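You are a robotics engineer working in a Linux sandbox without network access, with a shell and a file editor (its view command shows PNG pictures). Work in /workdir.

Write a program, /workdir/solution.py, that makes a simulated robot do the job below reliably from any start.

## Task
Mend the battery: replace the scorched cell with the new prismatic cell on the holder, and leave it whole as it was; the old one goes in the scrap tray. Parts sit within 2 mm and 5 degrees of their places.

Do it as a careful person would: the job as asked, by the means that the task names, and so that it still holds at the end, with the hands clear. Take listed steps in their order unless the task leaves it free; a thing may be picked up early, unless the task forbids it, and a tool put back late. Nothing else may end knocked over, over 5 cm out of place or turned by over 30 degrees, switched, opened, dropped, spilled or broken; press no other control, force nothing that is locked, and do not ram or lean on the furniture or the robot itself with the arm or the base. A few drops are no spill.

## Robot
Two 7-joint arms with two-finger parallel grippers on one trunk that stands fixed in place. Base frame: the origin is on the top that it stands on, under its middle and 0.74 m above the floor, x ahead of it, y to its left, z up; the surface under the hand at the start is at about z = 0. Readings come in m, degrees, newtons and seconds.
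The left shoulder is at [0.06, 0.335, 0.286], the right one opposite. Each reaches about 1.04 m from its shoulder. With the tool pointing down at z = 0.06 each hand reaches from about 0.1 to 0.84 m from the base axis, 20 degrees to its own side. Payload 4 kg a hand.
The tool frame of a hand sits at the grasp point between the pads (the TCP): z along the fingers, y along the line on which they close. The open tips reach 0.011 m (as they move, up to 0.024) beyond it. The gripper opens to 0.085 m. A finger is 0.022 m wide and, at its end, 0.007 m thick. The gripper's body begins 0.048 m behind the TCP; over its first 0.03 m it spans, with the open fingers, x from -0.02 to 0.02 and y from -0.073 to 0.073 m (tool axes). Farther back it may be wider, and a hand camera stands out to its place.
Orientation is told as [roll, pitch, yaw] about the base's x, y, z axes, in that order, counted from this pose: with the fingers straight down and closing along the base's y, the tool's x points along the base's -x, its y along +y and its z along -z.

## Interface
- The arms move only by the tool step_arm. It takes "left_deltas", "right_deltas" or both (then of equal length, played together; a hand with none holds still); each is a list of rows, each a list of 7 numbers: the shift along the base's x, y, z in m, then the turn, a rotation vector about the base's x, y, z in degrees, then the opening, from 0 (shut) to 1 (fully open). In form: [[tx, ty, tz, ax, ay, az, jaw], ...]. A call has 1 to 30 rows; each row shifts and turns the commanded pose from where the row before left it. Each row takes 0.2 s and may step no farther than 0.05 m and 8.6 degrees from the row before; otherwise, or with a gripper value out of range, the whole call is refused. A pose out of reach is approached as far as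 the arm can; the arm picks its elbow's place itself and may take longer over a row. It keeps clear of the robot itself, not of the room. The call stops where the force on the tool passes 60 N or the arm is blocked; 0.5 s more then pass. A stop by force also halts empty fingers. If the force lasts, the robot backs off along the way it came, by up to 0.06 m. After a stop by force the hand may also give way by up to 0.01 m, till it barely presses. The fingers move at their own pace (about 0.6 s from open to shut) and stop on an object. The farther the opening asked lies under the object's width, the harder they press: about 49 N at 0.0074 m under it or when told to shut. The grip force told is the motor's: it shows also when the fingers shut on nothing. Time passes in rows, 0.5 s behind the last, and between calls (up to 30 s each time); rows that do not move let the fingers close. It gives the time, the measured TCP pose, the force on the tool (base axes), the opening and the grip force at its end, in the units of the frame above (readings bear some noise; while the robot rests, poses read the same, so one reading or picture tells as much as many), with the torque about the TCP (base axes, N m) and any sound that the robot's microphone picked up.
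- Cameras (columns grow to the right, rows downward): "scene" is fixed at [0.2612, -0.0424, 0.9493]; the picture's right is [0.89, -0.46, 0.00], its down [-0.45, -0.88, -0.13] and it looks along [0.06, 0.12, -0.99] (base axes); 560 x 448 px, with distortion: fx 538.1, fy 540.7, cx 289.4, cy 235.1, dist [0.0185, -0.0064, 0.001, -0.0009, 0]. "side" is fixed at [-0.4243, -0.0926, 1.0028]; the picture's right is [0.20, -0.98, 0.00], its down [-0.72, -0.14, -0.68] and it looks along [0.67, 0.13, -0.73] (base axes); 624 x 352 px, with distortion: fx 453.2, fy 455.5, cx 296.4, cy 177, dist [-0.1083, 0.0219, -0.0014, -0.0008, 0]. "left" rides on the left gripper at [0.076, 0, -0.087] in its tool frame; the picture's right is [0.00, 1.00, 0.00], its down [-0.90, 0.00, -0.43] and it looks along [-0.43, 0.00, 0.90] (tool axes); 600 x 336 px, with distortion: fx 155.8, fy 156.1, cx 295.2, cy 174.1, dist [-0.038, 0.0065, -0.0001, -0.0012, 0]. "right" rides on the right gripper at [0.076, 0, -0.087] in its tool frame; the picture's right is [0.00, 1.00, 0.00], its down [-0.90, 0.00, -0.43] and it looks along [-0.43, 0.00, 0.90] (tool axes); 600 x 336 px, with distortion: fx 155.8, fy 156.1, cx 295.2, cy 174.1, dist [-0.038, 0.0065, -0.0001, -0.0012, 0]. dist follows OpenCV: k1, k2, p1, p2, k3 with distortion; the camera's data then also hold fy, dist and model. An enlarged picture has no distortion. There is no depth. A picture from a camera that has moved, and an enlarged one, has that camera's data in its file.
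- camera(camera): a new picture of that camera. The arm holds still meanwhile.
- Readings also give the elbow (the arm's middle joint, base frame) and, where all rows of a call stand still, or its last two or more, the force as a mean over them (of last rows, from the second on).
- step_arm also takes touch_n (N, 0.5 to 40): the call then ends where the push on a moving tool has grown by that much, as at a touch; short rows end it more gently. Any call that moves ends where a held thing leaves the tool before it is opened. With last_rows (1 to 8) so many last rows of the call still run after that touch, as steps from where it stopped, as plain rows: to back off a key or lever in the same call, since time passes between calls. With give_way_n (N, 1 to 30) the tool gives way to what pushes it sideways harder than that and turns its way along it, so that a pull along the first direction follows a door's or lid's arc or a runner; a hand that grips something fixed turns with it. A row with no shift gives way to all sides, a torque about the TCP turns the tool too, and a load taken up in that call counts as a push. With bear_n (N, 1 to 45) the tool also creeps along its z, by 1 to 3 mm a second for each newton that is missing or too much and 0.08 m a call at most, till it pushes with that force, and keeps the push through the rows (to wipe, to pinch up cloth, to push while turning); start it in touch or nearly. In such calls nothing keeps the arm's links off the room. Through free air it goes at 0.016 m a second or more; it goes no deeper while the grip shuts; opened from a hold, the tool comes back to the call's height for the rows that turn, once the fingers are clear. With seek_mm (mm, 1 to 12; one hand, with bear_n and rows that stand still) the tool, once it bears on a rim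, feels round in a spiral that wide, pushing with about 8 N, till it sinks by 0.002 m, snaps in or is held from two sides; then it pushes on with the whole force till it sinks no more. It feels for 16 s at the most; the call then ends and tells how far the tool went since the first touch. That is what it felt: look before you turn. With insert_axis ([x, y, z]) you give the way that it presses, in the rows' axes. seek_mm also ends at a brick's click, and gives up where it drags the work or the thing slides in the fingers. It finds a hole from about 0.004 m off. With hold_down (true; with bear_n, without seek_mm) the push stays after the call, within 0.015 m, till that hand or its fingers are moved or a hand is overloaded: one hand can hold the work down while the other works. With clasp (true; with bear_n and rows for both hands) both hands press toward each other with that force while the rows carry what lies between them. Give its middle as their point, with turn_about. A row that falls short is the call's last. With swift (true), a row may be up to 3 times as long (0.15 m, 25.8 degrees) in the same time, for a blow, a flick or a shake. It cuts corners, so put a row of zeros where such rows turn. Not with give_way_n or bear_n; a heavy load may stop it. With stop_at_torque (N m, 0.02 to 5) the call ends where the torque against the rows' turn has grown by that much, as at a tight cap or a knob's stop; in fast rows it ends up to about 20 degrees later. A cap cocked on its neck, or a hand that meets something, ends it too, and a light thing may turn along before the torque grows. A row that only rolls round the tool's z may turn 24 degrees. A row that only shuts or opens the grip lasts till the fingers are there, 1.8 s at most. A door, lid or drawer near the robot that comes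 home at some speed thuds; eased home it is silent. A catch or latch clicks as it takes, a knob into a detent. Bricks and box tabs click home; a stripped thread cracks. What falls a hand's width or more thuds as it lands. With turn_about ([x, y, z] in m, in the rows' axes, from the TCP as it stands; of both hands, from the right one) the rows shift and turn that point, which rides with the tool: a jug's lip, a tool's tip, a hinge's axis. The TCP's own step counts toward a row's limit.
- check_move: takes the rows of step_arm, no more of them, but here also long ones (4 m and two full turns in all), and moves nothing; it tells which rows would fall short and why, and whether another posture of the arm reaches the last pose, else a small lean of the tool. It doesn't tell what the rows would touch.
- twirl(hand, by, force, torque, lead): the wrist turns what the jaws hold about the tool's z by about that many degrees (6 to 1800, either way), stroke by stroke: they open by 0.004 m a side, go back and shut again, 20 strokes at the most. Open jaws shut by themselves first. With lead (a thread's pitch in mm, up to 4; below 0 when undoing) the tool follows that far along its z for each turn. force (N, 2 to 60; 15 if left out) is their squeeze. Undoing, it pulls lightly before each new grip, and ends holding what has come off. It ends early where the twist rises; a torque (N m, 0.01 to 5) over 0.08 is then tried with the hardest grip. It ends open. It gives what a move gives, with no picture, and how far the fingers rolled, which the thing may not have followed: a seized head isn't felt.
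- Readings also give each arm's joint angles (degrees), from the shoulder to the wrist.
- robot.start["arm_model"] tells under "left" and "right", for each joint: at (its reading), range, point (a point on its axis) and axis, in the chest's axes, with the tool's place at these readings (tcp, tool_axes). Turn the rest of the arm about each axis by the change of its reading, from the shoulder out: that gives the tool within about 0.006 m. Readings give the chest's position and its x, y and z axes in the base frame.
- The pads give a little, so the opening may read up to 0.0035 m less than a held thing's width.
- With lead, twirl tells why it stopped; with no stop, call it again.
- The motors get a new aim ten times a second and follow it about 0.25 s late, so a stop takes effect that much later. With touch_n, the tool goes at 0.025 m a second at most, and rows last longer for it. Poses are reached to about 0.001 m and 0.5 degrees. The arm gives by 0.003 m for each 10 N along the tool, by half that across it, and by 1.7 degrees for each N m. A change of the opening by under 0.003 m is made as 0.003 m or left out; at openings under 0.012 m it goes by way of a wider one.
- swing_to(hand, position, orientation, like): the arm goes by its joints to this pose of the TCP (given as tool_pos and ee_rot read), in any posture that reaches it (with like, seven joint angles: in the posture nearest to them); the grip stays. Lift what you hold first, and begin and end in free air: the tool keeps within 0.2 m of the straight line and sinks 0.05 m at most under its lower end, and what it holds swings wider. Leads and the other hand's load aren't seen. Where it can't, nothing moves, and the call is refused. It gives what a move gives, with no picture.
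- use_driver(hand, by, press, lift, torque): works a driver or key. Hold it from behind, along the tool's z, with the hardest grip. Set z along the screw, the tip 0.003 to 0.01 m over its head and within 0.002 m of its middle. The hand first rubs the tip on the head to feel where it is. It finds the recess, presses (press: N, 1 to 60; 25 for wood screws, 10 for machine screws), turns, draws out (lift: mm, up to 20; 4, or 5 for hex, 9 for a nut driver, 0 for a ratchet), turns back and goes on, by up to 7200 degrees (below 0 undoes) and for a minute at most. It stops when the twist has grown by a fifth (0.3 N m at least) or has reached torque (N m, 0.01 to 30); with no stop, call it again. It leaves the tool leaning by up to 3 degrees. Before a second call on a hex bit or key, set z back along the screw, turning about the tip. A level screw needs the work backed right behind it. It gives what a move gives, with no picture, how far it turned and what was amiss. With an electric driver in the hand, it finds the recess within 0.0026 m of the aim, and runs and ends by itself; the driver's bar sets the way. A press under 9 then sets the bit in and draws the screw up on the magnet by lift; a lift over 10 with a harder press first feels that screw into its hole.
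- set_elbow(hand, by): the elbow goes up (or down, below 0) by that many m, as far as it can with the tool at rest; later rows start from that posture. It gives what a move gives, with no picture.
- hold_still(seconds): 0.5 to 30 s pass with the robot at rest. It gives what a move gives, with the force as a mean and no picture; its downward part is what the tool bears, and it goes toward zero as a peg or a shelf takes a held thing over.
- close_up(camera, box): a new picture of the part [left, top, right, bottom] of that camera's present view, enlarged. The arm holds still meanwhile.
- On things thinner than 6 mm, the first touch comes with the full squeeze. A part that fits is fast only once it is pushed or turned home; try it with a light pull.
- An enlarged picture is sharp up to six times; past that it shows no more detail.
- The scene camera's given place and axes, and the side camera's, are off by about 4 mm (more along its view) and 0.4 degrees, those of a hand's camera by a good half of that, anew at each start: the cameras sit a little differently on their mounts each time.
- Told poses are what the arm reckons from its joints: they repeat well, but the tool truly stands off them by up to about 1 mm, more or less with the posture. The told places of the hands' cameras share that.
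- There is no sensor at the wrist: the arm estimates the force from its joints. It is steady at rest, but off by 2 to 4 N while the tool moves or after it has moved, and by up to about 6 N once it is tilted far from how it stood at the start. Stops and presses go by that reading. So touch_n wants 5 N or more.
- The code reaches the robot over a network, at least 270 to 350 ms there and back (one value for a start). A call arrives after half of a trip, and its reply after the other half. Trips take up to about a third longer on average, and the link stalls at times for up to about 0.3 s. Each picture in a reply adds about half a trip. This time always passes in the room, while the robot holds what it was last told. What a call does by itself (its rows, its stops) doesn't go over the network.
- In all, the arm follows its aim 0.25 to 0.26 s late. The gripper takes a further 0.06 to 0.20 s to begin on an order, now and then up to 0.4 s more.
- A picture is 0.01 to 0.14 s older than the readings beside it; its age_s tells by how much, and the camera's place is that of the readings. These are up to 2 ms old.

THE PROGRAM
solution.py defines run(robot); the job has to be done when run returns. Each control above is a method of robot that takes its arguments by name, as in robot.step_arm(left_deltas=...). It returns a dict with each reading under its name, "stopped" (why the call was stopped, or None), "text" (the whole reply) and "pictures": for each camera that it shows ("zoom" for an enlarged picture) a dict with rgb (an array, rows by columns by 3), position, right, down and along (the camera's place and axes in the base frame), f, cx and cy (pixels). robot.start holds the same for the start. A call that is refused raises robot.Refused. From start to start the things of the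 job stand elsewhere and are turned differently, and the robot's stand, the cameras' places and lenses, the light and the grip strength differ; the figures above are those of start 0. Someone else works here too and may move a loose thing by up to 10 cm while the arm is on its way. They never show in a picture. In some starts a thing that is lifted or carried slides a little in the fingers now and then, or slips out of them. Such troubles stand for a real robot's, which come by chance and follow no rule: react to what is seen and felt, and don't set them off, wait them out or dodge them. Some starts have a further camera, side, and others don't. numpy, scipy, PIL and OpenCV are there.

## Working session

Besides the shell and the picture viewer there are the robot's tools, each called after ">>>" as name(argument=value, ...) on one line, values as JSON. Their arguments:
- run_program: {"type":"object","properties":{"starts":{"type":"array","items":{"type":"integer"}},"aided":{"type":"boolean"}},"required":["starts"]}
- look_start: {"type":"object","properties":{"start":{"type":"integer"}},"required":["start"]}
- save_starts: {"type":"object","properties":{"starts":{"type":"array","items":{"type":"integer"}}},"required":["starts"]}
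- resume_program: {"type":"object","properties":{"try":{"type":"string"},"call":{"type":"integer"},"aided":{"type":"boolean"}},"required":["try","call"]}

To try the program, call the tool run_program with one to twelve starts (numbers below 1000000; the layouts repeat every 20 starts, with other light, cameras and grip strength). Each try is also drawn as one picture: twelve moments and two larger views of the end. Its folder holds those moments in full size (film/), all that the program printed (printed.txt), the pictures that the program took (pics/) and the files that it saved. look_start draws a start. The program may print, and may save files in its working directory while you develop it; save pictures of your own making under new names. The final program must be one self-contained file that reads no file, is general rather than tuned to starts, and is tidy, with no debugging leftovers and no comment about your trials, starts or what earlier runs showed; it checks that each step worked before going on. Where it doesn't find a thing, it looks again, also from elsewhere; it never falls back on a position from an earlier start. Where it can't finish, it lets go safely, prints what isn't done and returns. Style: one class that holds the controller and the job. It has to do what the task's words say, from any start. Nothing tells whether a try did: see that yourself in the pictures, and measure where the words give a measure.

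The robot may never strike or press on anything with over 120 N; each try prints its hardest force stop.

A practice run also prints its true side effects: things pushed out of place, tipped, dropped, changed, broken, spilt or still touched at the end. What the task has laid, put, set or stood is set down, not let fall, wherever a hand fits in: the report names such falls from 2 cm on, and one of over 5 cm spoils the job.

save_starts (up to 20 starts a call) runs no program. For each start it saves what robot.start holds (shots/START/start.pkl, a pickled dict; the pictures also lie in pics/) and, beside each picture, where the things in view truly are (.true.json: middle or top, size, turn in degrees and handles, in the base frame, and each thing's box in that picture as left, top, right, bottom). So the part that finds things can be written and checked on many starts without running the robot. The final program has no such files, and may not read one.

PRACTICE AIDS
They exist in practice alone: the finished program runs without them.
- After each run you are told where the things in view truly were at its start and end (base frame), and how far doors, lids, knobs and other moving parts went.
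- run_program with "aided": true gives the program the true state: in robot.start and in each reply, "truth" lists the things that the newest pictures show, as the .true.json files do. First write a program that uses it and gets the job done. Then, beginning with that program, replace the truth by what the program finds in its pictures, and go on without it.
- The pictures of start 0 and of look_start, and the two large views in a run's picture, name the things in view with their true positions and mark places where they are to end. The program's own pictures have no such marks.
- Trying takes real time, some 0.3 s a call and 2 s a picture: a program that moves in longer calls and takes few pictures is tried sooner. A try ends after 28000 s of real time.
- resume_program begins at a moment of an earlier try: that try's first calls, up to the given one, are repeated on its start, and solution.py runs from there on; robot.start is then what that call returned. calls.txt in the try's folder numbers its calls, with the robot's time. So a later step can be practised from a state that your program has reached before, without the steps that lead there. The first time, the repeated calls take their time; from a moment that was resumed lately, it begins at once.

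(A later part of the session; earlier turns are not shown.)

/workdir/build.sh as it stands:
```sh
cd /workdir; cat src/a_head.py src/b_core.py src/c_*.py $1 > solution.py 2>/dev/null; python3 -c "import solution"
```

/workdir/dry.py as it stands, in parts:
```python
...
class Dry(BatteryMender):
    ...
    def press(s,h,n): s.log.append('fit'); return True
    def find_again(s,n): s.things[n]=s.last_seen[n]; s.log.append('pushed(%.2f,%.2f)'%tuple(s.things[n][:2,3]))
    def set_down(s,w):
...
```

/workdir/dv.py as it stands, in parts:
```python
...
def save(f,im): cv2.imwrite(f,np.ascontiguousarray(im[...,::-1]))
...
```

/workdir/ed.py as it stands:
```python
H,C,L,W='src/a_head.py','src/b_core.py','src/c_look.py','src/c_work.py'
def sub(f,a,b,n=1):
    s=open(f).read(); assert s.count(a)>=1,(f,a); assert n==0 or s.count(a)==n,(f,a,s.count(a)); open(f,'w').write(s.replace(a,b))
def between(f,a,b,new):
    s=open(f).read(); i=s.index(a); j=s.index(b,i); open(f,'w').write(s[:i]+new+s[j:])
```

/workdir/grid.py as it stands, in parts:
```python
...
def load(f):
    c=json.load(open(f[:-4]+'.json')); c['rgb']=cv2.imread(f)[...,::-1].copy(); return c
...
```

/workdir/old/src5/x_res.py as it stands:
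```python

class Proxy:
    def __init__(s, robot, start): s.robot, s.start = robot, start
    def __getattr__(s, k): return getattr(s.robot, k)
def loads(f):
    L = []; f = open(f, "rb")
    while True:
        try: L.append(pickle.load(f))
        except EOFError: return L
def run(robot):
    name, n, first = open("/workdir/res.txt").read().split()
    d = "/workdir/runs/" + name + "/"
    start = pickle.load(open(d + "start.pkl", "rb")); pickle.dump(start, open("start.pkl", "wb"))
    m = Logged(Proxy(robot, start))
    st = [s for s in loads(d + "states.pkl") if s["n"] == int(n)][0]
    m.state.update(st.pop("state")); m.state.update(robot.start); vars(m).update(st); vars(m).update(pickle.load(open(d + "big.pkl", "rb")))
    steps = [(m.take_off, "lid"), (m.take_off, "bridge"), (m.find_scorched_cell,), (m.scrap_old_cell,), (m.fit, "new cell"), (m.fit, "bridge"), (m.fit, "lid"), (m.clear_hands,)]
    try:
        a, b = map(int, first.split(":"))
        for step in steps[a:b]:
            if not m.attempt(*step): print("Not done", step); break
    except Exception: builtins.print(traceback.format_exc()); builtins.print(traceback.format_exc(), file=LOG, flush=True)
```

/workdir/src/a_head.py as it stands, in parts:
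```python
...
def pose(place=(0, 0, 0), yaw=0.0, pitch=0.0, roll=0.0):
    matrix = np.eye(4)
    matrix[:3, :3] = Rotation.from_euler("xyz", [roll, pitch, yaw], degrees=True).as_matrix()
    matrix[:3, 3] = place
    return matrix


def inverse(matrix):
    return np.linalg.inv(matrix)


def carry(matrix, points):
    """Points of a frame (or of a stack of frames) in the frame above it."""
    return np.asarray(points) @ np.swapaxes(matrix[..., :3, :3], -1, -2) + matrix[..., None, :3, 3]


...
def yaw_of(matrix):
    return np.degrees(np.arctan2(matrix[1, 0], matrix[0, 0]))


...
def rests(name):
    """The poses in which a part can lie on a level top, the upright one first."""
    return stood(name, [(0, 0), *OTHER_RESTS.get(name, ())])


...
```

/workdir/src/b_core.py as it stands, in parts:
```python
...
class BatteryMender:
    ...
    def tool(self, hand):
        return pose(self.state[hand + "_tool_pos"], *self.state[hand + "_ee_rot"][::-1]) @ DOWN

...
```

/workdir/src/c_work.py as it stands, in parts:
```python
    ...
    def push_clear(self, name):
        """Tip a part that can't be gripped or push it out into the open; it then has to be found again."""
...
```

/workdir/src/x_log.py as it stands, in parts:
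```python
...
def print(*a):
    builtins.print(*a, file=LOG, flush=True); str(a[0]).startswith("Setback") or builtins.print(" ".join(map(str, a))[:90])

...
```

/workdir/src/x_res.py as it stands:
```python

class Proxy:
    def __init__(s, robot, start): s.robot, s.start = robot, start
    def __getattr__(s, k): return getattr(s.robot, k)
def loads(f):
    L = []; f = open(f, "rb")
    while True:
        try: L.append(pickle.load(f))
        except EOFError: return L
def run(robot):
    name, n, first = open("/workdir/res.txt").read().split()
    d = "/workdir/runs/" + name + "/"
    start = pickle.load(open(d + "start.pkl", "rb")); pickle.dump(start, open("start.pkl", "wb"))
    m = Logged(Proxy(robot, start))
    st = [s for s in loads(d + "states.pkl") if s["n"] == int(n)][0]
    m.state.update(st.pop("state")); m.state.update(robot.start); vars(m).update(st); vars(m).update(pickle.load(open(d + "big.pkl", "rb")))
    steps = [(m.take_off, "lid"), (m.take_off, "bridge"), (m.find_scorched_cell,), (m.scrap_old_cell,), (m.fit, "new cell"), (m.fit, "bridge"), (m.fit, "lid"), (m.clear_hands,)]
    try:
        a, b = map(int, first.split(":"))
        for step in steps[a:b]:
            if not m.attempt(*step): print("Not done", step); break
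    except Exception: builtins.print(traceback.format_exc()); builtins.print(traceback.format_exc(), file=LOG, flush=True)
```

```bash
cd /workdir && python3 - <<'EOF'
from ed import *
sub('dry.py', "    def find_again(s,n): s.things[n]=s.last_seen[n];", """    def push_clear(s,n):
        w=s.things[n]; super().push_clear(n)
        if n not in s.things and s.last_seen[n][2,3]<w[2,3]-0.01:
            side=np.sign(carry(inverse(w),[s.tool('left')[:3,3] if s.last_hand=='left' else s.tool('right')[:3,3]])[0][1])
            c=[pose((*carry(w,[(0,side*.008,0)])[0][:2],0),yaw_of(w))@r for r in rests(n)[1:3]]
            s.last_seen[n]=min(c,key=lambda T:carry(T,[(0,side*.025,0)])[0][2]); s.log.append('tip')
    def reach_in(s,h,t): s.last_hand=h; super().reach_in(h,t)
    def find_again(s,n): s.things[n]=s.last_seen[n];""")
import pickle
f=open('runs/036_start15/states.pkl','rb')
while True:
    try: print(pickle.load(f)['n'],end=' ')
    except EOFError: break
EOF
echo; sed -n 218,226p runs/036_start15/calls.txt | cut -c1-150; (OMP_NUM_THREADS=1 timeout 500 python3 drytight.py bridge 3 40 45 > /tmp/d1.txt 2>&1 &) ; OMP_NUM_THREADS=1 timeout 500 python3 drytight.py bridge 3 45 50 > /tmp/d2.txt 2>&1; sleep 20; cat /tmp/d1.txt /tmp/d2.txt | cut -c1-330
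```

```text
40 78 105 121 123 166 179 222 233 251 278 306 329 349 366 390 407 426 454 482 491 506 521 536 555 582 605 
218 406.0 s step_arm
219 407.6 s step_arm
220 409.7 s step_arm
221 411.8 s step_arm
222 412.2 s close_up
223 416.0 s step_arm
224 421.2 s step_arm
225 425.1 s swing_to
226 429.0 s swing_to
OK   0 bridge 3 40 at 0.57 0.08  8s cpu tip pushed(0.56,0.09) pushed(0.65,0.13) bridge:l0 set(0.21,0.10) bridge:r15 fit | ['Setback: no hand could get at the bridge where it lay']
OK   1 bridge 3 41 at 0.40 -0.11  6s cpu tip pushed(0.39,-0.11) pushed(0.29,-0.01) bridge:l0 set(0.28,0.09) bridge:l15 fit | ['Setback: no hand could get at the bridge where it lay']
OK   2 bridge 3 42 at 0.39 -0.13  6s cpu tip pushed(0.39,-0.14) pushed(0.35,-0.14) bridge:l0 set(0.19,-0.02) bridge:l0 fit | ['Setback: no hand could get at the bridge where it lay']
OK   3 bridge 3 43 at 0.32 0.00  7s cpu tip pushed(0.32,-0.01) pushed(0.36,-0.06) bridge:l0 set(0.39,-0.18) bridge:l0 fit | ['Setback: no hand could get at the bridge where it lay']
OK   4 bridge 3 44 at 0.26 -0.16  7s cpu tip pushed(0.27,-0.16) pushed(0.31,-0.16) pushed(0.25,-0.29) bridge:l15 set(0.32,0.23) bridge:l30 fit | ['Setback: no hand could get at the bridge where it lay']
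OK   5 bridge 3 45 at 0.33 0.02  6s cpu bridge:l62 set(0.33,-0.21) bridge:l0 fit | []
OK   6 bridge 3 46 at 0.42 0.00  5s cpu tip pushed(0.41,-0.00) pushed(0.35,0.03) bridge:r15 set(0.30,0.20) bridge:l15 fit | ['Setback: no hand could get at the bridge where it lay']
OK   7 bridge 3 47 at 0.23 0.07  8s cpu tip pushed(0.23,0.08) bridge:r0 set(0.36,-0.27) bridge:r15 fit | ['Setback: no hand could get at the bridge where it lay']
OK   8 bridge 3 48 at 0.41 0.01  6s cpu bridge:r62 set(0.44,0.16) bridge:l0 fit | []
OK   9 bridge 3 49 at 0.22 -0.24  10s cpu tip pushed(0.22,-0.23) bridge:l0 set(0.47,0.06) bridge:l15 fit | ['Setback: no hand could get at the bridge where it lay']
```

```bash
cd /workdir && echo "036_start15 222 5:8" > res.txt && sh build.sh "src/x_log.py src/x_res.py" && ls runs | tail -3
```

```text
036_start15
036_start2
036_start6
```

>>> resume_program(try="036_start15", call=222, aided=true)

```text
start 15: the program ran to its end; ended at 725 s after 159 calls; force stops 0; side effects: none; picture: runs/037_start15/film.png
truly, at the start (base frame, m): battery case middle [0.242, -0.14, 0.031], turned -76.0 degrees; prismatic cell middle [0.141, -0.09, 0.044], turned -102.0 degrees; battery case lid middle [0.242, -0.14, 0.087], turned -76.0 degrees; scrap tray top [0.25, 0.17, 0.004], turned -90.0 degrees; seal bin middle [0.56, -0.63, 0.025], turned -90.0 degrees; leaflet middle [0.508, -0.111, 0.133], turned -74.0 degrees; holder middle [0.23, -0.32, 0.011], turned -90.0 degrees
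truly, at the end (base frame, m): battery case middle [0.246, -0.139, 0.031], turned -77.0 degrees; prismatic cell middle [0.237, -0.099, 0.048], turned -77.0 degrees; prismatic cell middle [0.243, -0.126, 0.048], turned 103.0 degrees; prismatic cell middle [0.25, -0.153, 0.048], turned -77.0 degrees; prismatic cell middle [0.256, -0.18, 0.048], turned 103.0 degrees; contact bridge middle [0.246, -0.139, 0.095], turned -76.0 degrees; battery case lid middle [0.246, -0.139, 0.087], turned -77.0 degrees; scorched cell middle [0.252, 0.172, 0.048], turned 91.0 degrees; scrap tray top [0.25, 0.17, 0.004], turned -90.0 degrees; holder middle [0.23, -0.32, 0.011], turned -90.0 degrees; scrap tray middle [0.25, 0.17, 0.015], turned -90.0 degrees; tag bin middle [0.56, 0.43, 0.025], turned -90.0 degrees
```

```bash
cd /workdir && cut -c1-200 runs/037_start15/log.txt | grep -v "    z " | head -50
```

```text
[222 412s] == fit bridge  
[222 412s] push_clear bridge
[235 452s] pushed True
Setback: no hand could get at the bridge where it lay
[244 465s] inspect bridge [316.1 -41.9  20.1] [0.91, 0.92, 0.36, 0.36, 0.3, 0.3, 0.92, 0.91, 0.99, 0.99, 0.99, 0.99, 0.99, 0.99, 0.93, 0.99, 0.72, 0.99, 0.66] d[-0.8 -0.2  0. ] yaw-0.4 tilt142.0/142.0
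[244 465s] find_again bridge (array([318.1, -41.4,  19.9]), 142, (), 'd[-0.8 -0.2  0. ] yaw-0.4 tilt142.0/142.0') TRUE [([0.325, -0.042, 0.012], -96.0, 142)]
[255 497s] look bridge [0.97, 0.97, 0.97, 0.97] moved 1.5 d[-0.3  0.9 -1.1] yaw-0.4 tilt142.0/142.0
[261 507s] close left bridge 19.5 lean 16 [0.7 0.7 4.9] 53.5
[262 507s] load left bridge [0.78, 0.78, 0.75, 0.78, 0.77]  slid [-2.2 -0.  -2. ] [0.  0.8 0. ] d[0.4 1.7 1.4] yaw-0.4 tilt89.9/89.0
[268 517s] load left bridge [0.86, 0.17, 0.2, 0.17, 0.17]  slid [ 1.8 -0.2  5.3] [ 0.   2.1 -0. ] d[0.7 0.6 0.8] yaw-0.4 tilt54.9/54.0
[273 527s] lower left bridge -inf [-0.3 -0.3] [ 2.3 -0.1 -1.4] at 0.34 -0.41
[277 532s] look bridge [0.29, 0.03] NONE d[-5.4 28.   0. ] yaw-3.3 tilt0.0/0.0 BAD
Setback: the bridge is not where it was
[289 553s] inspect bridge [ 352. -424.    0.] [0.83, 0.54, 0.4, 0.54, 0.4, 0.53, 0.83, 0.83, 0.77, 0.83, 0.82, 0.75, 0.73, 0.73, 0.83, 0.82, 0.53, 0.82] d[-0.6 -0.1 -0. ] yaw-0.6 tilt0.0/0.0
[289 553s] find_again bridge (array([ 351.4, -425.1,   -0. ]), 0, (), 'd[-0.6 -0.1 -0. ] yaw-0.6 tilt0.0/0.0') TRUE [([0.352, -0.425, 0.01], -162.0, 0)]
[293 567s] look bridge [0.89, 0.89] moved 1.1 d[0.2 0.2 0.7] yaw-0.5 tilt0.0/0.0
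[298 575s] close right bridge 12.1 lean 15 [-0.1  1.3 -0.1] 53.3
[299 575s] load right bridge [0.79, 0.81, 0.25, 0.78, 0.79]  slid [-1.1  0.   0.7] [-0.   2.2  0.1] d[-1.3 -0.5  0.4] yaw0.4 tilt2.2/0.0
[302 582s] look battery [0.72, 0.72] moved 0.9 d[ 0.4  0.2 -0.8] yaw0.0 tilt0.0/0.0
[303 582s] load right bridge [0.95, 0.96, 0.96, 0.95, 0.96]  slid [ 1.4 -0.1  2.9] [ 0.  -4.3  0.2] d[-0.5  0.6 -0.1] yaw-0.0 tilt4.4/5.0
[307 588s] load right bridge [0.96, 0.96, 0.93, 0.93, 0.73]  slid [-0.1 -0.   0. ] [ 0.  -0.3  0.1] d[0.3 0.5 0.2] yaw-0.2 tilt0.3/1.0
[313 598s] lower right bridge 2.2 [-0.1  0.1] [0.9 0.  2.8] at 0.25 -0.14
[318 604s]     step_arm   ['heard: snap']
[322 610s] look battery [0.65, 0.65] moved 1.4 d[0.4 0.9 0.4] yaw0.1 tilt0.0/0.0
[322 610s] == fit lid  
[326 620s] look lid [0.98, 0.98] moved 0.7 d[-0.1  1.1 -1.1] yaw-0.2 tilt0.0/0.0
[332 629s] close left lid 13.9 lean 0 [0.9 1.  0. ] 53.7
[333 629s] load left lid [0.99, 0.67, 0.69, 0.99, 0.66]  slid [-0.1  0.2  0.6] [ 0.  -0.2  0.1] d[-0.2  0.5 -1.6] yaw-0.4 tilt0.2/0.0
[334 632s]     step_arm STOPPED: stopped in row 6 (left hand): the held thing left the tool; the commanded pose is now the measured one []
Setback: the lid slipped out of the left hand
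[344 647s] inspect lid [418. 186.   0.] [0.99, 0.99, 0.99, 0.99, 0.79, 0.43, 0.8, 0.99, 1.0, 1.0, 1.0, 0.6, 0.61, 0.79, 1.0, 1.0, 0.79, 0.79] d[-0.1  0.7 -1.2] yaw-0.1 tilt0.0/0.0
[344 647s] find_again lid (array([412.9, 189.7,  -0.7]), 0, (), 'd[-0.1  0.7 -1.2] yaw-0.1 tilt0.0/0.0') TRUE [([0.413, 0.189, 0.039], -9.0, 0)]
[348 663s] look lid [0.97, 0.97] moved 0.4 d[ 0.3  0.9 -1.2] yaw-0.1 tilt0.0/0.0
[354 673s] close left lid 13.9 lean 0 [1.2 0.  0.1] 53.7
[355 673s] load left lid [0.99, 0.68, 0.64, 0.96, 0.87]  slid [-0.4 -0.1  0. ] [-0.  0.  0.] d[-0.2  0.2 -1.2] yaw-0.1 tilt0.0/0.0
[359 688s] look battery [0.79, 0.79] moved 1.7 d[ 0.4  0.2 -1.2] yaw-0.1 tilt0.0/0.0
[360 688s] load left lid [0.94, 0.8, 0.8, 0.8, 0.67]  slid [-0.4 -0.  -0.2] [-0.  -0.4  0. ] d[ 0.4  0.4 -1.6] yaw0.1 tilt0.4/0.0
[365 696s] load left lid [0.99, 0.99, 0.73, 0.65, 0.86]  slid [0.1 0.  0.1] [-0.   0.1  0.1] d[-0.2  0.1 -0.7] yaw-0.5 tilt0.4/1.0
[371 707s] lower left lid 1.6 [0.2 0.2] [1.  0.6 0.9] at 0.25 -0.14
[376 713s]     step_arm   ['heard: snap']
[380 719s] look battery [0.98, 0.98] moved 1.2 d[ 0.9 -0.2 -0.3] yaw-0.0 tilt0.0/0.0
[380 719s] == clear_hands  
```

View /workdir/runs/037_start15/film.png

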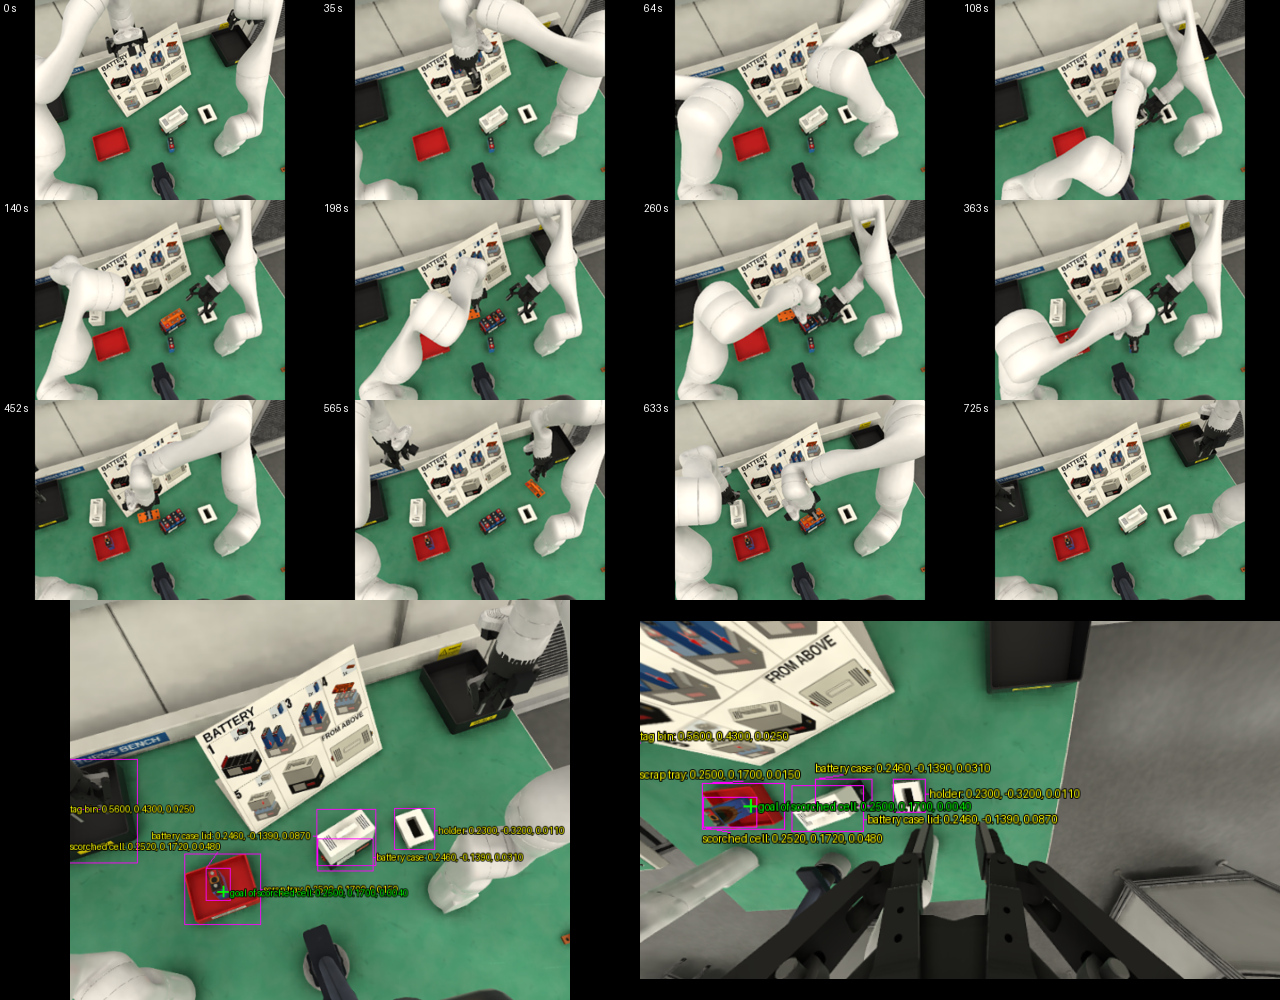

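```bash
cd /workdir && sh build.sh && grep -c Logged solution.py; awk 'length>120{print FILENAME": "FNR}' solution.py; wc -l solution.py; python3 - <<'EOF'
import ast,re
s=open('solution.py').read(); t=ast.parse(s)
names=[]
for n in ast.walk(t):
    if isinstance(n,(ast.FunctionDef,ast.ClassDef)): names.append(n.name)
for n in t.body:
    if isinstance(n,ast.Assign):
        for x in n.targets:
            for y in ast.walk(x):
                if isinstance(y,ast.Name): names.append(y.id)
names+=re.findall(r'self\.(\w+) =',s)
for n in sorted(set(names)):
    if len(re.findall(r'\b'+n+r'\b',s))<2: print('unused',n)
EOF
python3 -m pyflakes solution.py 2>&1 | head; grep -n "open(\|truth\|pickle\|#.*\(trial\|start [0-9]\|run [0-9]\)" solution.py; OMP_NUM_THREADS=1 timeout 400 python3 dry.py 0 5 9 | cut -c1-260; cp solution.py old/solution_v038.py
```

```text
0
2078 solution.py
unused __init__
python3.13: No module named pyflakes
0 2 3s cpu 299s 141 calls 14 sw case:l38 lid:r0 set(0.32,0.28) case:l38 bridge:r0 set(0.22,0.13) case:l38 old cell:r0 set(0.46,0.15) new cell:r0 fit bridge:r0 fit lid:r0 fit | [] The battery is mended.
5 2 7s cpu 385s 185 calls 30 sw new cell:r0 set(0.28,-0.02) lid:l0 nudge[ 0.024 -0.024 22.   ] case:r46 lid:l0 set(0.41,-0.20) case:r46 bridge:l0 set(0.56,-0.16) case:r46 old cell:l0 set(0.19,0.11) new cell:l0 fit bridge:l0 fit lid:l0 fit | ['Setback: there wa
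9 2 55s cpu 356s 171 calls 18 sw case:r38 lid:l0 set(0.47,0.08) new cell:l0 set(0.37,-0.03) bridge:l0 nudge[  0.      0.024 -22.   ] case:l46 bridge:r0 set(0.32,-0.21) case:l46 old cell:r0 set(0.30,0.12) new cell:r0 fit bridge:l0 fit lid:r0 fit | ['Setback: th
```

>>> run_program(starts=[60,61,62,63,65,66])

```text
start 60: the program ran to its end; ended at 647 s after 369 calls; force stops 0; side effects: none; picture: runs/038_start60/film.png
truly, at the start (base frame, m): battery case middle [0.361, -0.012, 0.031], turned -104.0 degrees; prismatic cell middle [0.247, 0.029, 0.044], turned 110.0 degrees; battery case lid middle [0.361, -0.012, 0.087], turned -104.0 degrees; scrap tray top [0.457, 0.155, 0.004], turned 151.0 degrees; leaflet middle [0.473, -0.18, 0.133], turned -133.0 degrees; scrap tray middle [0.457, 0.155, 0.015], turned 151.0 degrees; holder middle [0.219, -0.106, 0.011], turned -135.0 degrees
truly, at the end (base frame, m): battery case middle [0.361, -0.015, 0.031], turned -103.0 degrees; prismatic cell middle [0.371, 0.026, 0.048], turned -103.0 degrees; prismatic cell middle [0.365, -0.001, 0.048], turned 77.0 degrees; prismatic cell middle [0.358, -0.029, 0.048], turned -103.0 degrees; prismatic cell middle [0.352, -0.056, 0.048], turned 76.0 degrees; contact bridge middle [0.361, -0.015, 0.095], turned -103.0 degrees; battery case lid middle [0.361, -0.015, 0.087], turned -103.0 degrees; scorched cell middle [0.459, 0.155, 0.048], turned -32.0 degrees; scrap tray top [0.458, 0.156, 0.004], turned 151.0 degrees; leaflet middle [0.473, -0.18, 0.133], turned -133.0 degrees; holder middle [0.219, -0.106, 0.011], turned -135.0 degrees; seal bin middle [0.233, -0.559, 0.025], turned -135.0 degrees
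Setback: the lid slipped out of the right hand
Setback: the lid slipped out of the right hand
Setback: the lid slipped out of the right hand
The battery is mended.

start 61: the program ran to its end; ended at 486 s after 283 calls; force stops 0; side effects: none; picture: runs/038_start61/film.png
truly, at the start (base frame, m): battery case middle [0.471, -0.115, 0.031], turned -95.0 degrees; prismatic cell middle [0.32, -0.177, 0.044], turned 48.0 degrees; battery case lid middle [0.471, -0.115, 0.087], turned -95.0 degrees; scrap tray top [0.45, 0.07, 0.004], turned -90.0 degrees; holder middle [0.43, -0.42, 0.011], turned -90.0 degrees; leaflet middle [0.673, -0.205, 0.133], turned -98.0 degrees; scrap tray middle [0.45, 0.07, 0.015], turned -90.0 degrees
truly, at the end (base frame, m): battery case middle [0.474, -0.113, 0.031], turned -96.0 degrees; prismatic cell middle [0.473, -0.127, 0.048], turned -96.0 degrees; battery case lid middle [0.474, -0.113, 0.087], turned -96.0 degrees; scorched cell middle [0.449, 0.075, 0.048], turned 90.0 degrees; scrap tray top [0.45, 0.07, 0.004], turned -90.0 degrees; holder middle [0.43, -0.42, 0.011], turned -90.0 degrees; leaflet middle [0.673, -0.205, 0.133], turned -98.0 degrees
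Setback: the right arm finds no free way
Setback: the right arm finds no free way
The battery is mended.

start 62: the program ran to its end; ended at 477 s after 251 calls; force stops 0; side effects: none; picture: runs/038_start62/film.png
truly, at the start (base frame, m): battery case middle [0.348, 0.0, 0.031], turned -91.0 degrees; prismatic cell middle [0.247, -0.091, 0.044], turned -164.0 degrees; battery case lid middle [0.348, 0.0, 0.087], turned -91.0 degrees; scrap tray top [0.509, 0.156, 0.004], turned -135.0 degrees; leaflet middle [0.53, -0.213, 0.133], turned -145.0 degrees; scrap tray middle [0.509, 0.156, 0.015], turned -135.0 degrees; holder middle [0.148, -0.177, 0.011], turned -135.0 degrees
truly, at the end (base frame, m): battery case middle [0.349, -0.003, 0.031], turned -90.0 degrees; prismatic cell middle [0.349, -0.017, 0.048], turned -90.0 degrees; battery case lid middle [0.349, -0.003, 0.087], turned -90.0 degrees; scorched cell middle [0.508, 0.152, 0.048], turned -91.0 degrees; scrap tray top [0.51, 0.156, 0.004], turned -135.0 degrees; leaflet middle [0.53, -0.213, 0.133], turned -145.0 degrees; scrap tray middle [0.51, 0.156, 0.015], turned -135.0 degrees
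The battery is mended.

start 63: the program ran to its end; ended at 571 s after 303 calls; force stops 0; side effects: none; picture: runs/038_start63/film.png
truly, at the start (base frame, m): battery case middle [0.21, -0.171, 0.031], turned -110.0 degrees; prismatic cell middle [0.422, -0.383, 0.044], turned 65.0 degrees; battery case lid middle [0.21, -0.171, 0.087], turned -110.0 degrees; scrap tray top [0.35, 0.12, 0.004], turned -90.0 degrees; leaflet middle [0.567, -0.125, 0.133], turned -86.0 degrees; seal bin middle [0.66, -0.68, 0.025], turned -90.0 degrees; holder middle [0.33, -0.37, 0.011], turned -90.0 degrees; scrap tray middle [0.35, 0.12, 0.015], turned -90.0 degrees
truly, at the end (base frame, m): battery case middle [0.213, -0.179, 0.031], turned -111.0 degrees; prismatic cell middle [0.207, -0.192, 0.048], turned -111.0 degrees; battery case lid middle [0.213, -0.179, 0.087], turned -111.0 degrees; scorched cell middle [0.354, 0.12, 0.048], turned -45.0 degrees; scrap tray top [0.35, 0.12, 0.004], turned -90.0 degrees; scrap tray middle [0.35, 0.12, 0.015], turned -90.0 degrees
The battery is mended.

start 65: the program ran to its end; ended at 964 s after 477 calls; force stops 0; side effects: none; picture: runs/038_start65/film.png
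truly, at the start (base frame, m): battery case middle [0.112, -0.076, 0.031], turned -69.0 degrees; prismatic cell middle [0.198, -0.042, 0.044], turned 9.0 degrees; battery case lid middle [0.112, -0.076, 0.087], turned -69.0 degrees; scrap tray top [0.193, 0.109, 0.004], turned 22.0 degrees; leaflet middle [0.458, 0.128, 0.133], turned -73.0 degrees; seal bin middle [0.51, -0.53, 0.025], turned -90.0 degrees; holder middle [0.18, -0.22, 0.011], turned -90.0 degrees
truly, at the end (base frame, m): battery case middle [0.136, -0.098, 0.031], turned -47.0 degrees; prismatic cell middle [0.108, -0.068, 0.048], turned -47.0 degrees; prismatic cell middle [0.127, -0.088, 0.048], turned 133.0 degrees; prismatic cell middle [0.146, -0.108, 0.048], turned -47.0 degrees; prismatic cell middle [0.166, -0.129, 0.048], turned 133.0 degrees; contact bridge middle [0.136, -0.098, 0.095], turned -47.0 degrees; battery case lid middle [0.136, -0.098, 0.087], turned -47.0 degrees; scorched cell middle [0.193, 0.112, 0.048], turned -113.0 degrees; scrap tray top [0.193, 0.109, 0.004], turned 22.0 degrees; leaflet middle [0.458, 0.128, 0.133], turned -73.0 degrees; holder middle [0.18, -0.22, 0.011], turned -90.0 degrees; tag bin middle [0.51, 0.53, 0.025], turned -90.0 degrees; seal bin middle [0.51, -0.53, 0.025], turned -90.0 degrees; scrap tray middle [0.193, 0.109, 0.015], turned 22.0 degrees
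Setback: the new cell slipped out of the right hand
Setback: there was no room to hold the case
Setback: the bridge slipped out of the left hand
Setback: the lid slipped out of the left hand
Setback: the lid is not where it was
Setback: the lid is not where it was
The battery is mended.

start 66: the program ran to its end; ended at 556 s after 295 calls; force stops 0; side effects: none; picture: runs/038_start66/film.png
truly, at the start (base frame, m): battery case middle [0.352, -0.082, 0.031], turned -7.0 degrees; prismatic cell middle [0.464, -0.177, 0.044], turned 70.0 degrees; battery case lid middle [0.352, -0.082, 0.087], turned -7.0 degrees; scrap tray top [0.198, 0.085, 0.004], turned -45.0 degrees; holder middle [0.53, -0.276, 0.011], turned -45.0 degrees; leaflet middle [0.587, 0.018, 0.133], turned -48.0 degrees; scrap tray middle [0.198, 0.085, 0.015], turned -45.0 degrees
truly, at the end (base frame, m): battery case middle [0.355, -0.083, 0.031], turned -8.0 degrees; prismatic cell middle [0.313, -0.078, 0.048], turned -8.0 degrees; prismatic cell middle [0.341, -0.082, 0.048], turned 172.0 degrees; prismatic cell middle [0.369, -0.085, 0.048], turned -8.0 degrees; prismatic cell middle [0.396, -0.089, 0.048], turned 172.0 degrees; contact bridge middle [0.355, -0.083, 0.095], turned -8.0 degrees; battery case lid middle [0.355, -0.083, 0.087], turned -8.0 degrees; scorched cell middle [0.199, 0.087, 0.048], turned -1.0 degrees; scrap tray top [0.198, 0.086, 0.004], turned -45.0 degrees; holder middle [0.53, -0.276, 0.011], turned -45.0 degrees
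Setback: the left hand did not get hold of the bridge
The battery is mended.
```

```bash
cd /workdir && cmp solution.py old/solution_v038.py && echo same && python3 - <<'EOF'
from PIL import Image
ims=[Image.open(f'runs/038_start{s}/film.png') for s in (60,61,62,63,65,66)]
print([i.size for i in ims])
out=Image.new('RGB',(1500,800))
for k,i in enumerate(ims): out.paste(i.crop((70,600,570,1000)),(500*(k%3),400*(k//3)))
out.save('/tmp/ends038.png')
EOF
ls runs/038_start66 runs/038_start66/pics | head -80; grep -n . runs/038_start66/calls.txt | sed -n 1,5p
```

```text
same
[(1280, 1000), (1280, 1000), (1280, 1000), (1280, 1000), (1280, 1000), (1280, 1000)]
runs/038_start66:
calls.txt
film
film.png
pics
printed.txt
solution.py

runs/038_start66/pics:
000_left.json
000_left.png
000_right.json
000_right.png
000_scene.json
000_scene.png
000_side.json
000_side.png
001_scene.json
001_scene.png
002_side.json
002_side.png
005_zoom.json
005_zoom.png
008_zoom.json
008_zoom.png
009_right.json
009_right.png
012_zoom.json
012_zoom.png
015_zoom.json
015_zoom.png
016_left.json
016_left.png
023_right.json
023_right.png
029_right.json
029_right.png
033_right.json
033_right.png
036_left.json
036_left.png
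038_left.json
038_left.png
046_left.json
046_left.png
047_scene.json
047_scene.png
048_side.json
048_side.png
064_zoom.json
064_zoom.png
075_zoom.json
075_zoom.png
093_zoom.json
093_zoom.png
102_zoom.json
102_zoom.png
108_zoom.json
108_zoom.png
119_zoom.json
119_zoom.png
134_zoom.json
134_zoom.png
140_zoom.json
140_zoom.png
144_zoom.json
144_zoom.png
152_zoom.json
152_zoom.png
162_zoom.json
162_zoom.png
182_zoom.json
182_zoom.png
183_zoom.json
183_zoom.png
192_zoom.json
192_zoom.png
193_zoom.json
193_zoom.png
197_zoom.json
1:1 0.2 s camera
2:2 0.8 s camera
3:3 2.5 s step_arm
4:4 4.5 s step_arm
5:5 4.9 s close_up
```

View /tmp/ends038.png

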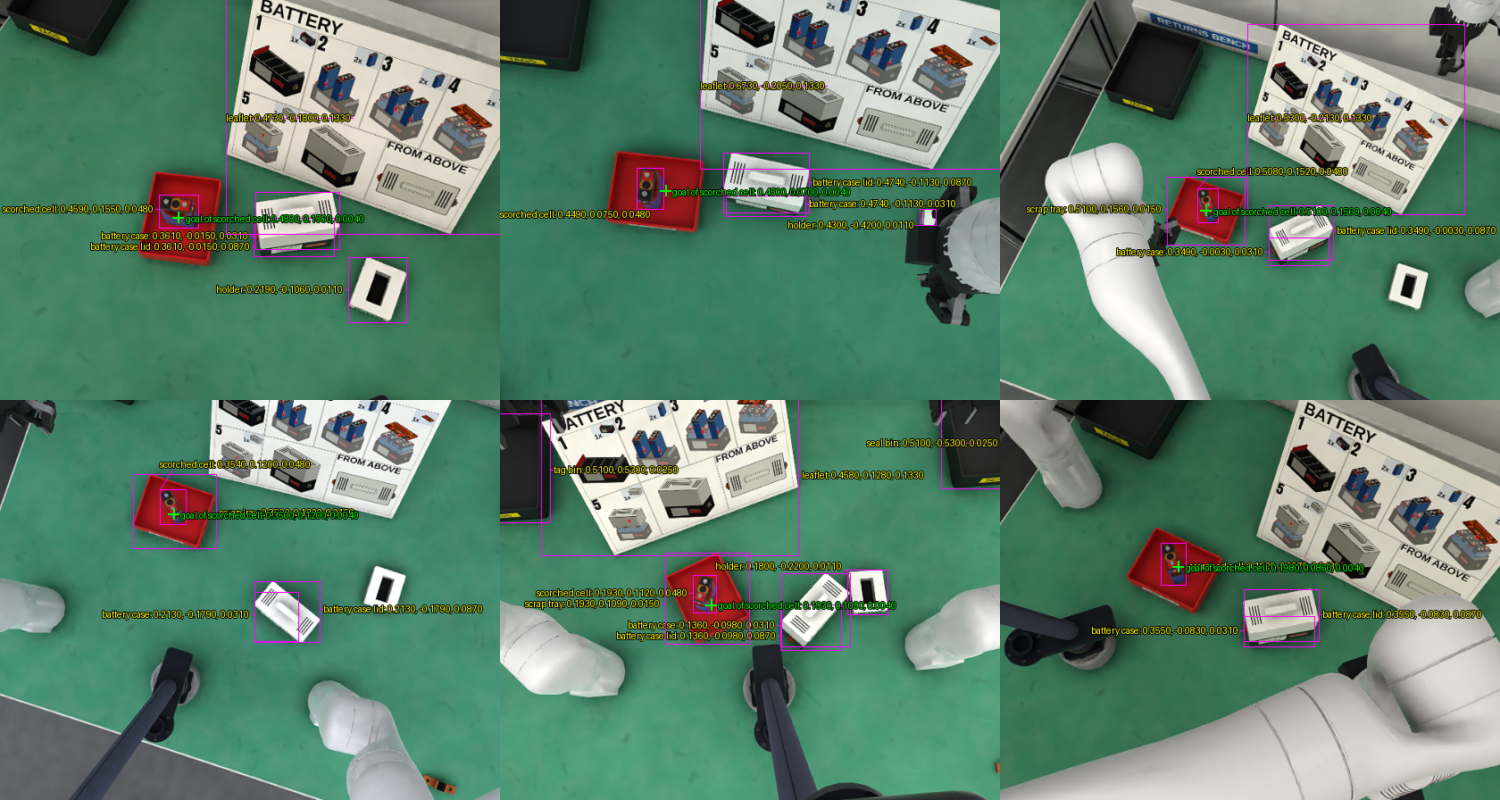

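```bash
cd /workdir && cat > chk.py <<'EOF'
"""the last few close views of each try of a run, side by side"""
import sys,glob
from PIL import Image,ImageDraw
run=sys.argv[1]; ds=sorted(glob.glob(f'runs/{run}_start*'))
if len(sys.argv)>2: ds=[d for d in ds if d.split('start')[-1] in sys.argv[2:]]
out=Image.new('RGB',(1600,225*len(ds)))
for r,d in enumerate(ds):
    z=sorted(glob.glob(d+'/pics/*_zoom.png'))
    for c,f in enumerate([d+'/pics/000_scene.png',z[-4],z[-2],z[-1]]):
        im=Image.open(f).convert('RGB'); im.thumbnail((400,225)); ImageDraw.Draw(im).text((3,3),d.split('/')[-1]+' '+f.split('/')[-1],fill=(255,255,0)); out.paste(im,(400*c,225*r))
out.save('/tmp/chk.png')
EOF
python3 chk.py 038 61 62 63; python3 - <<'EOF'
from PIL import Image,ImageDraw
import glob
z=sorted(glob.glob('/workdir/runs/038_start66/pics/*_zoom.png'))
z=[f for f in z if int(f.split('/')[-1][:3])>=215][:12]
out=Image.new('RGB',(1600,675))
for k,f in enumerate(z):
    im=Image.open(f).convert('RGB'); im.thumbnail((400,225)); ImageDraw.Draw(im).text((3,3),f.split('/')[-1],fill=(255,255,0)); out.paste(im,(400*(k%4),225*(k//4)))
out.save('/tmp/z66.png')
EOF
```

```text
(no output)
```

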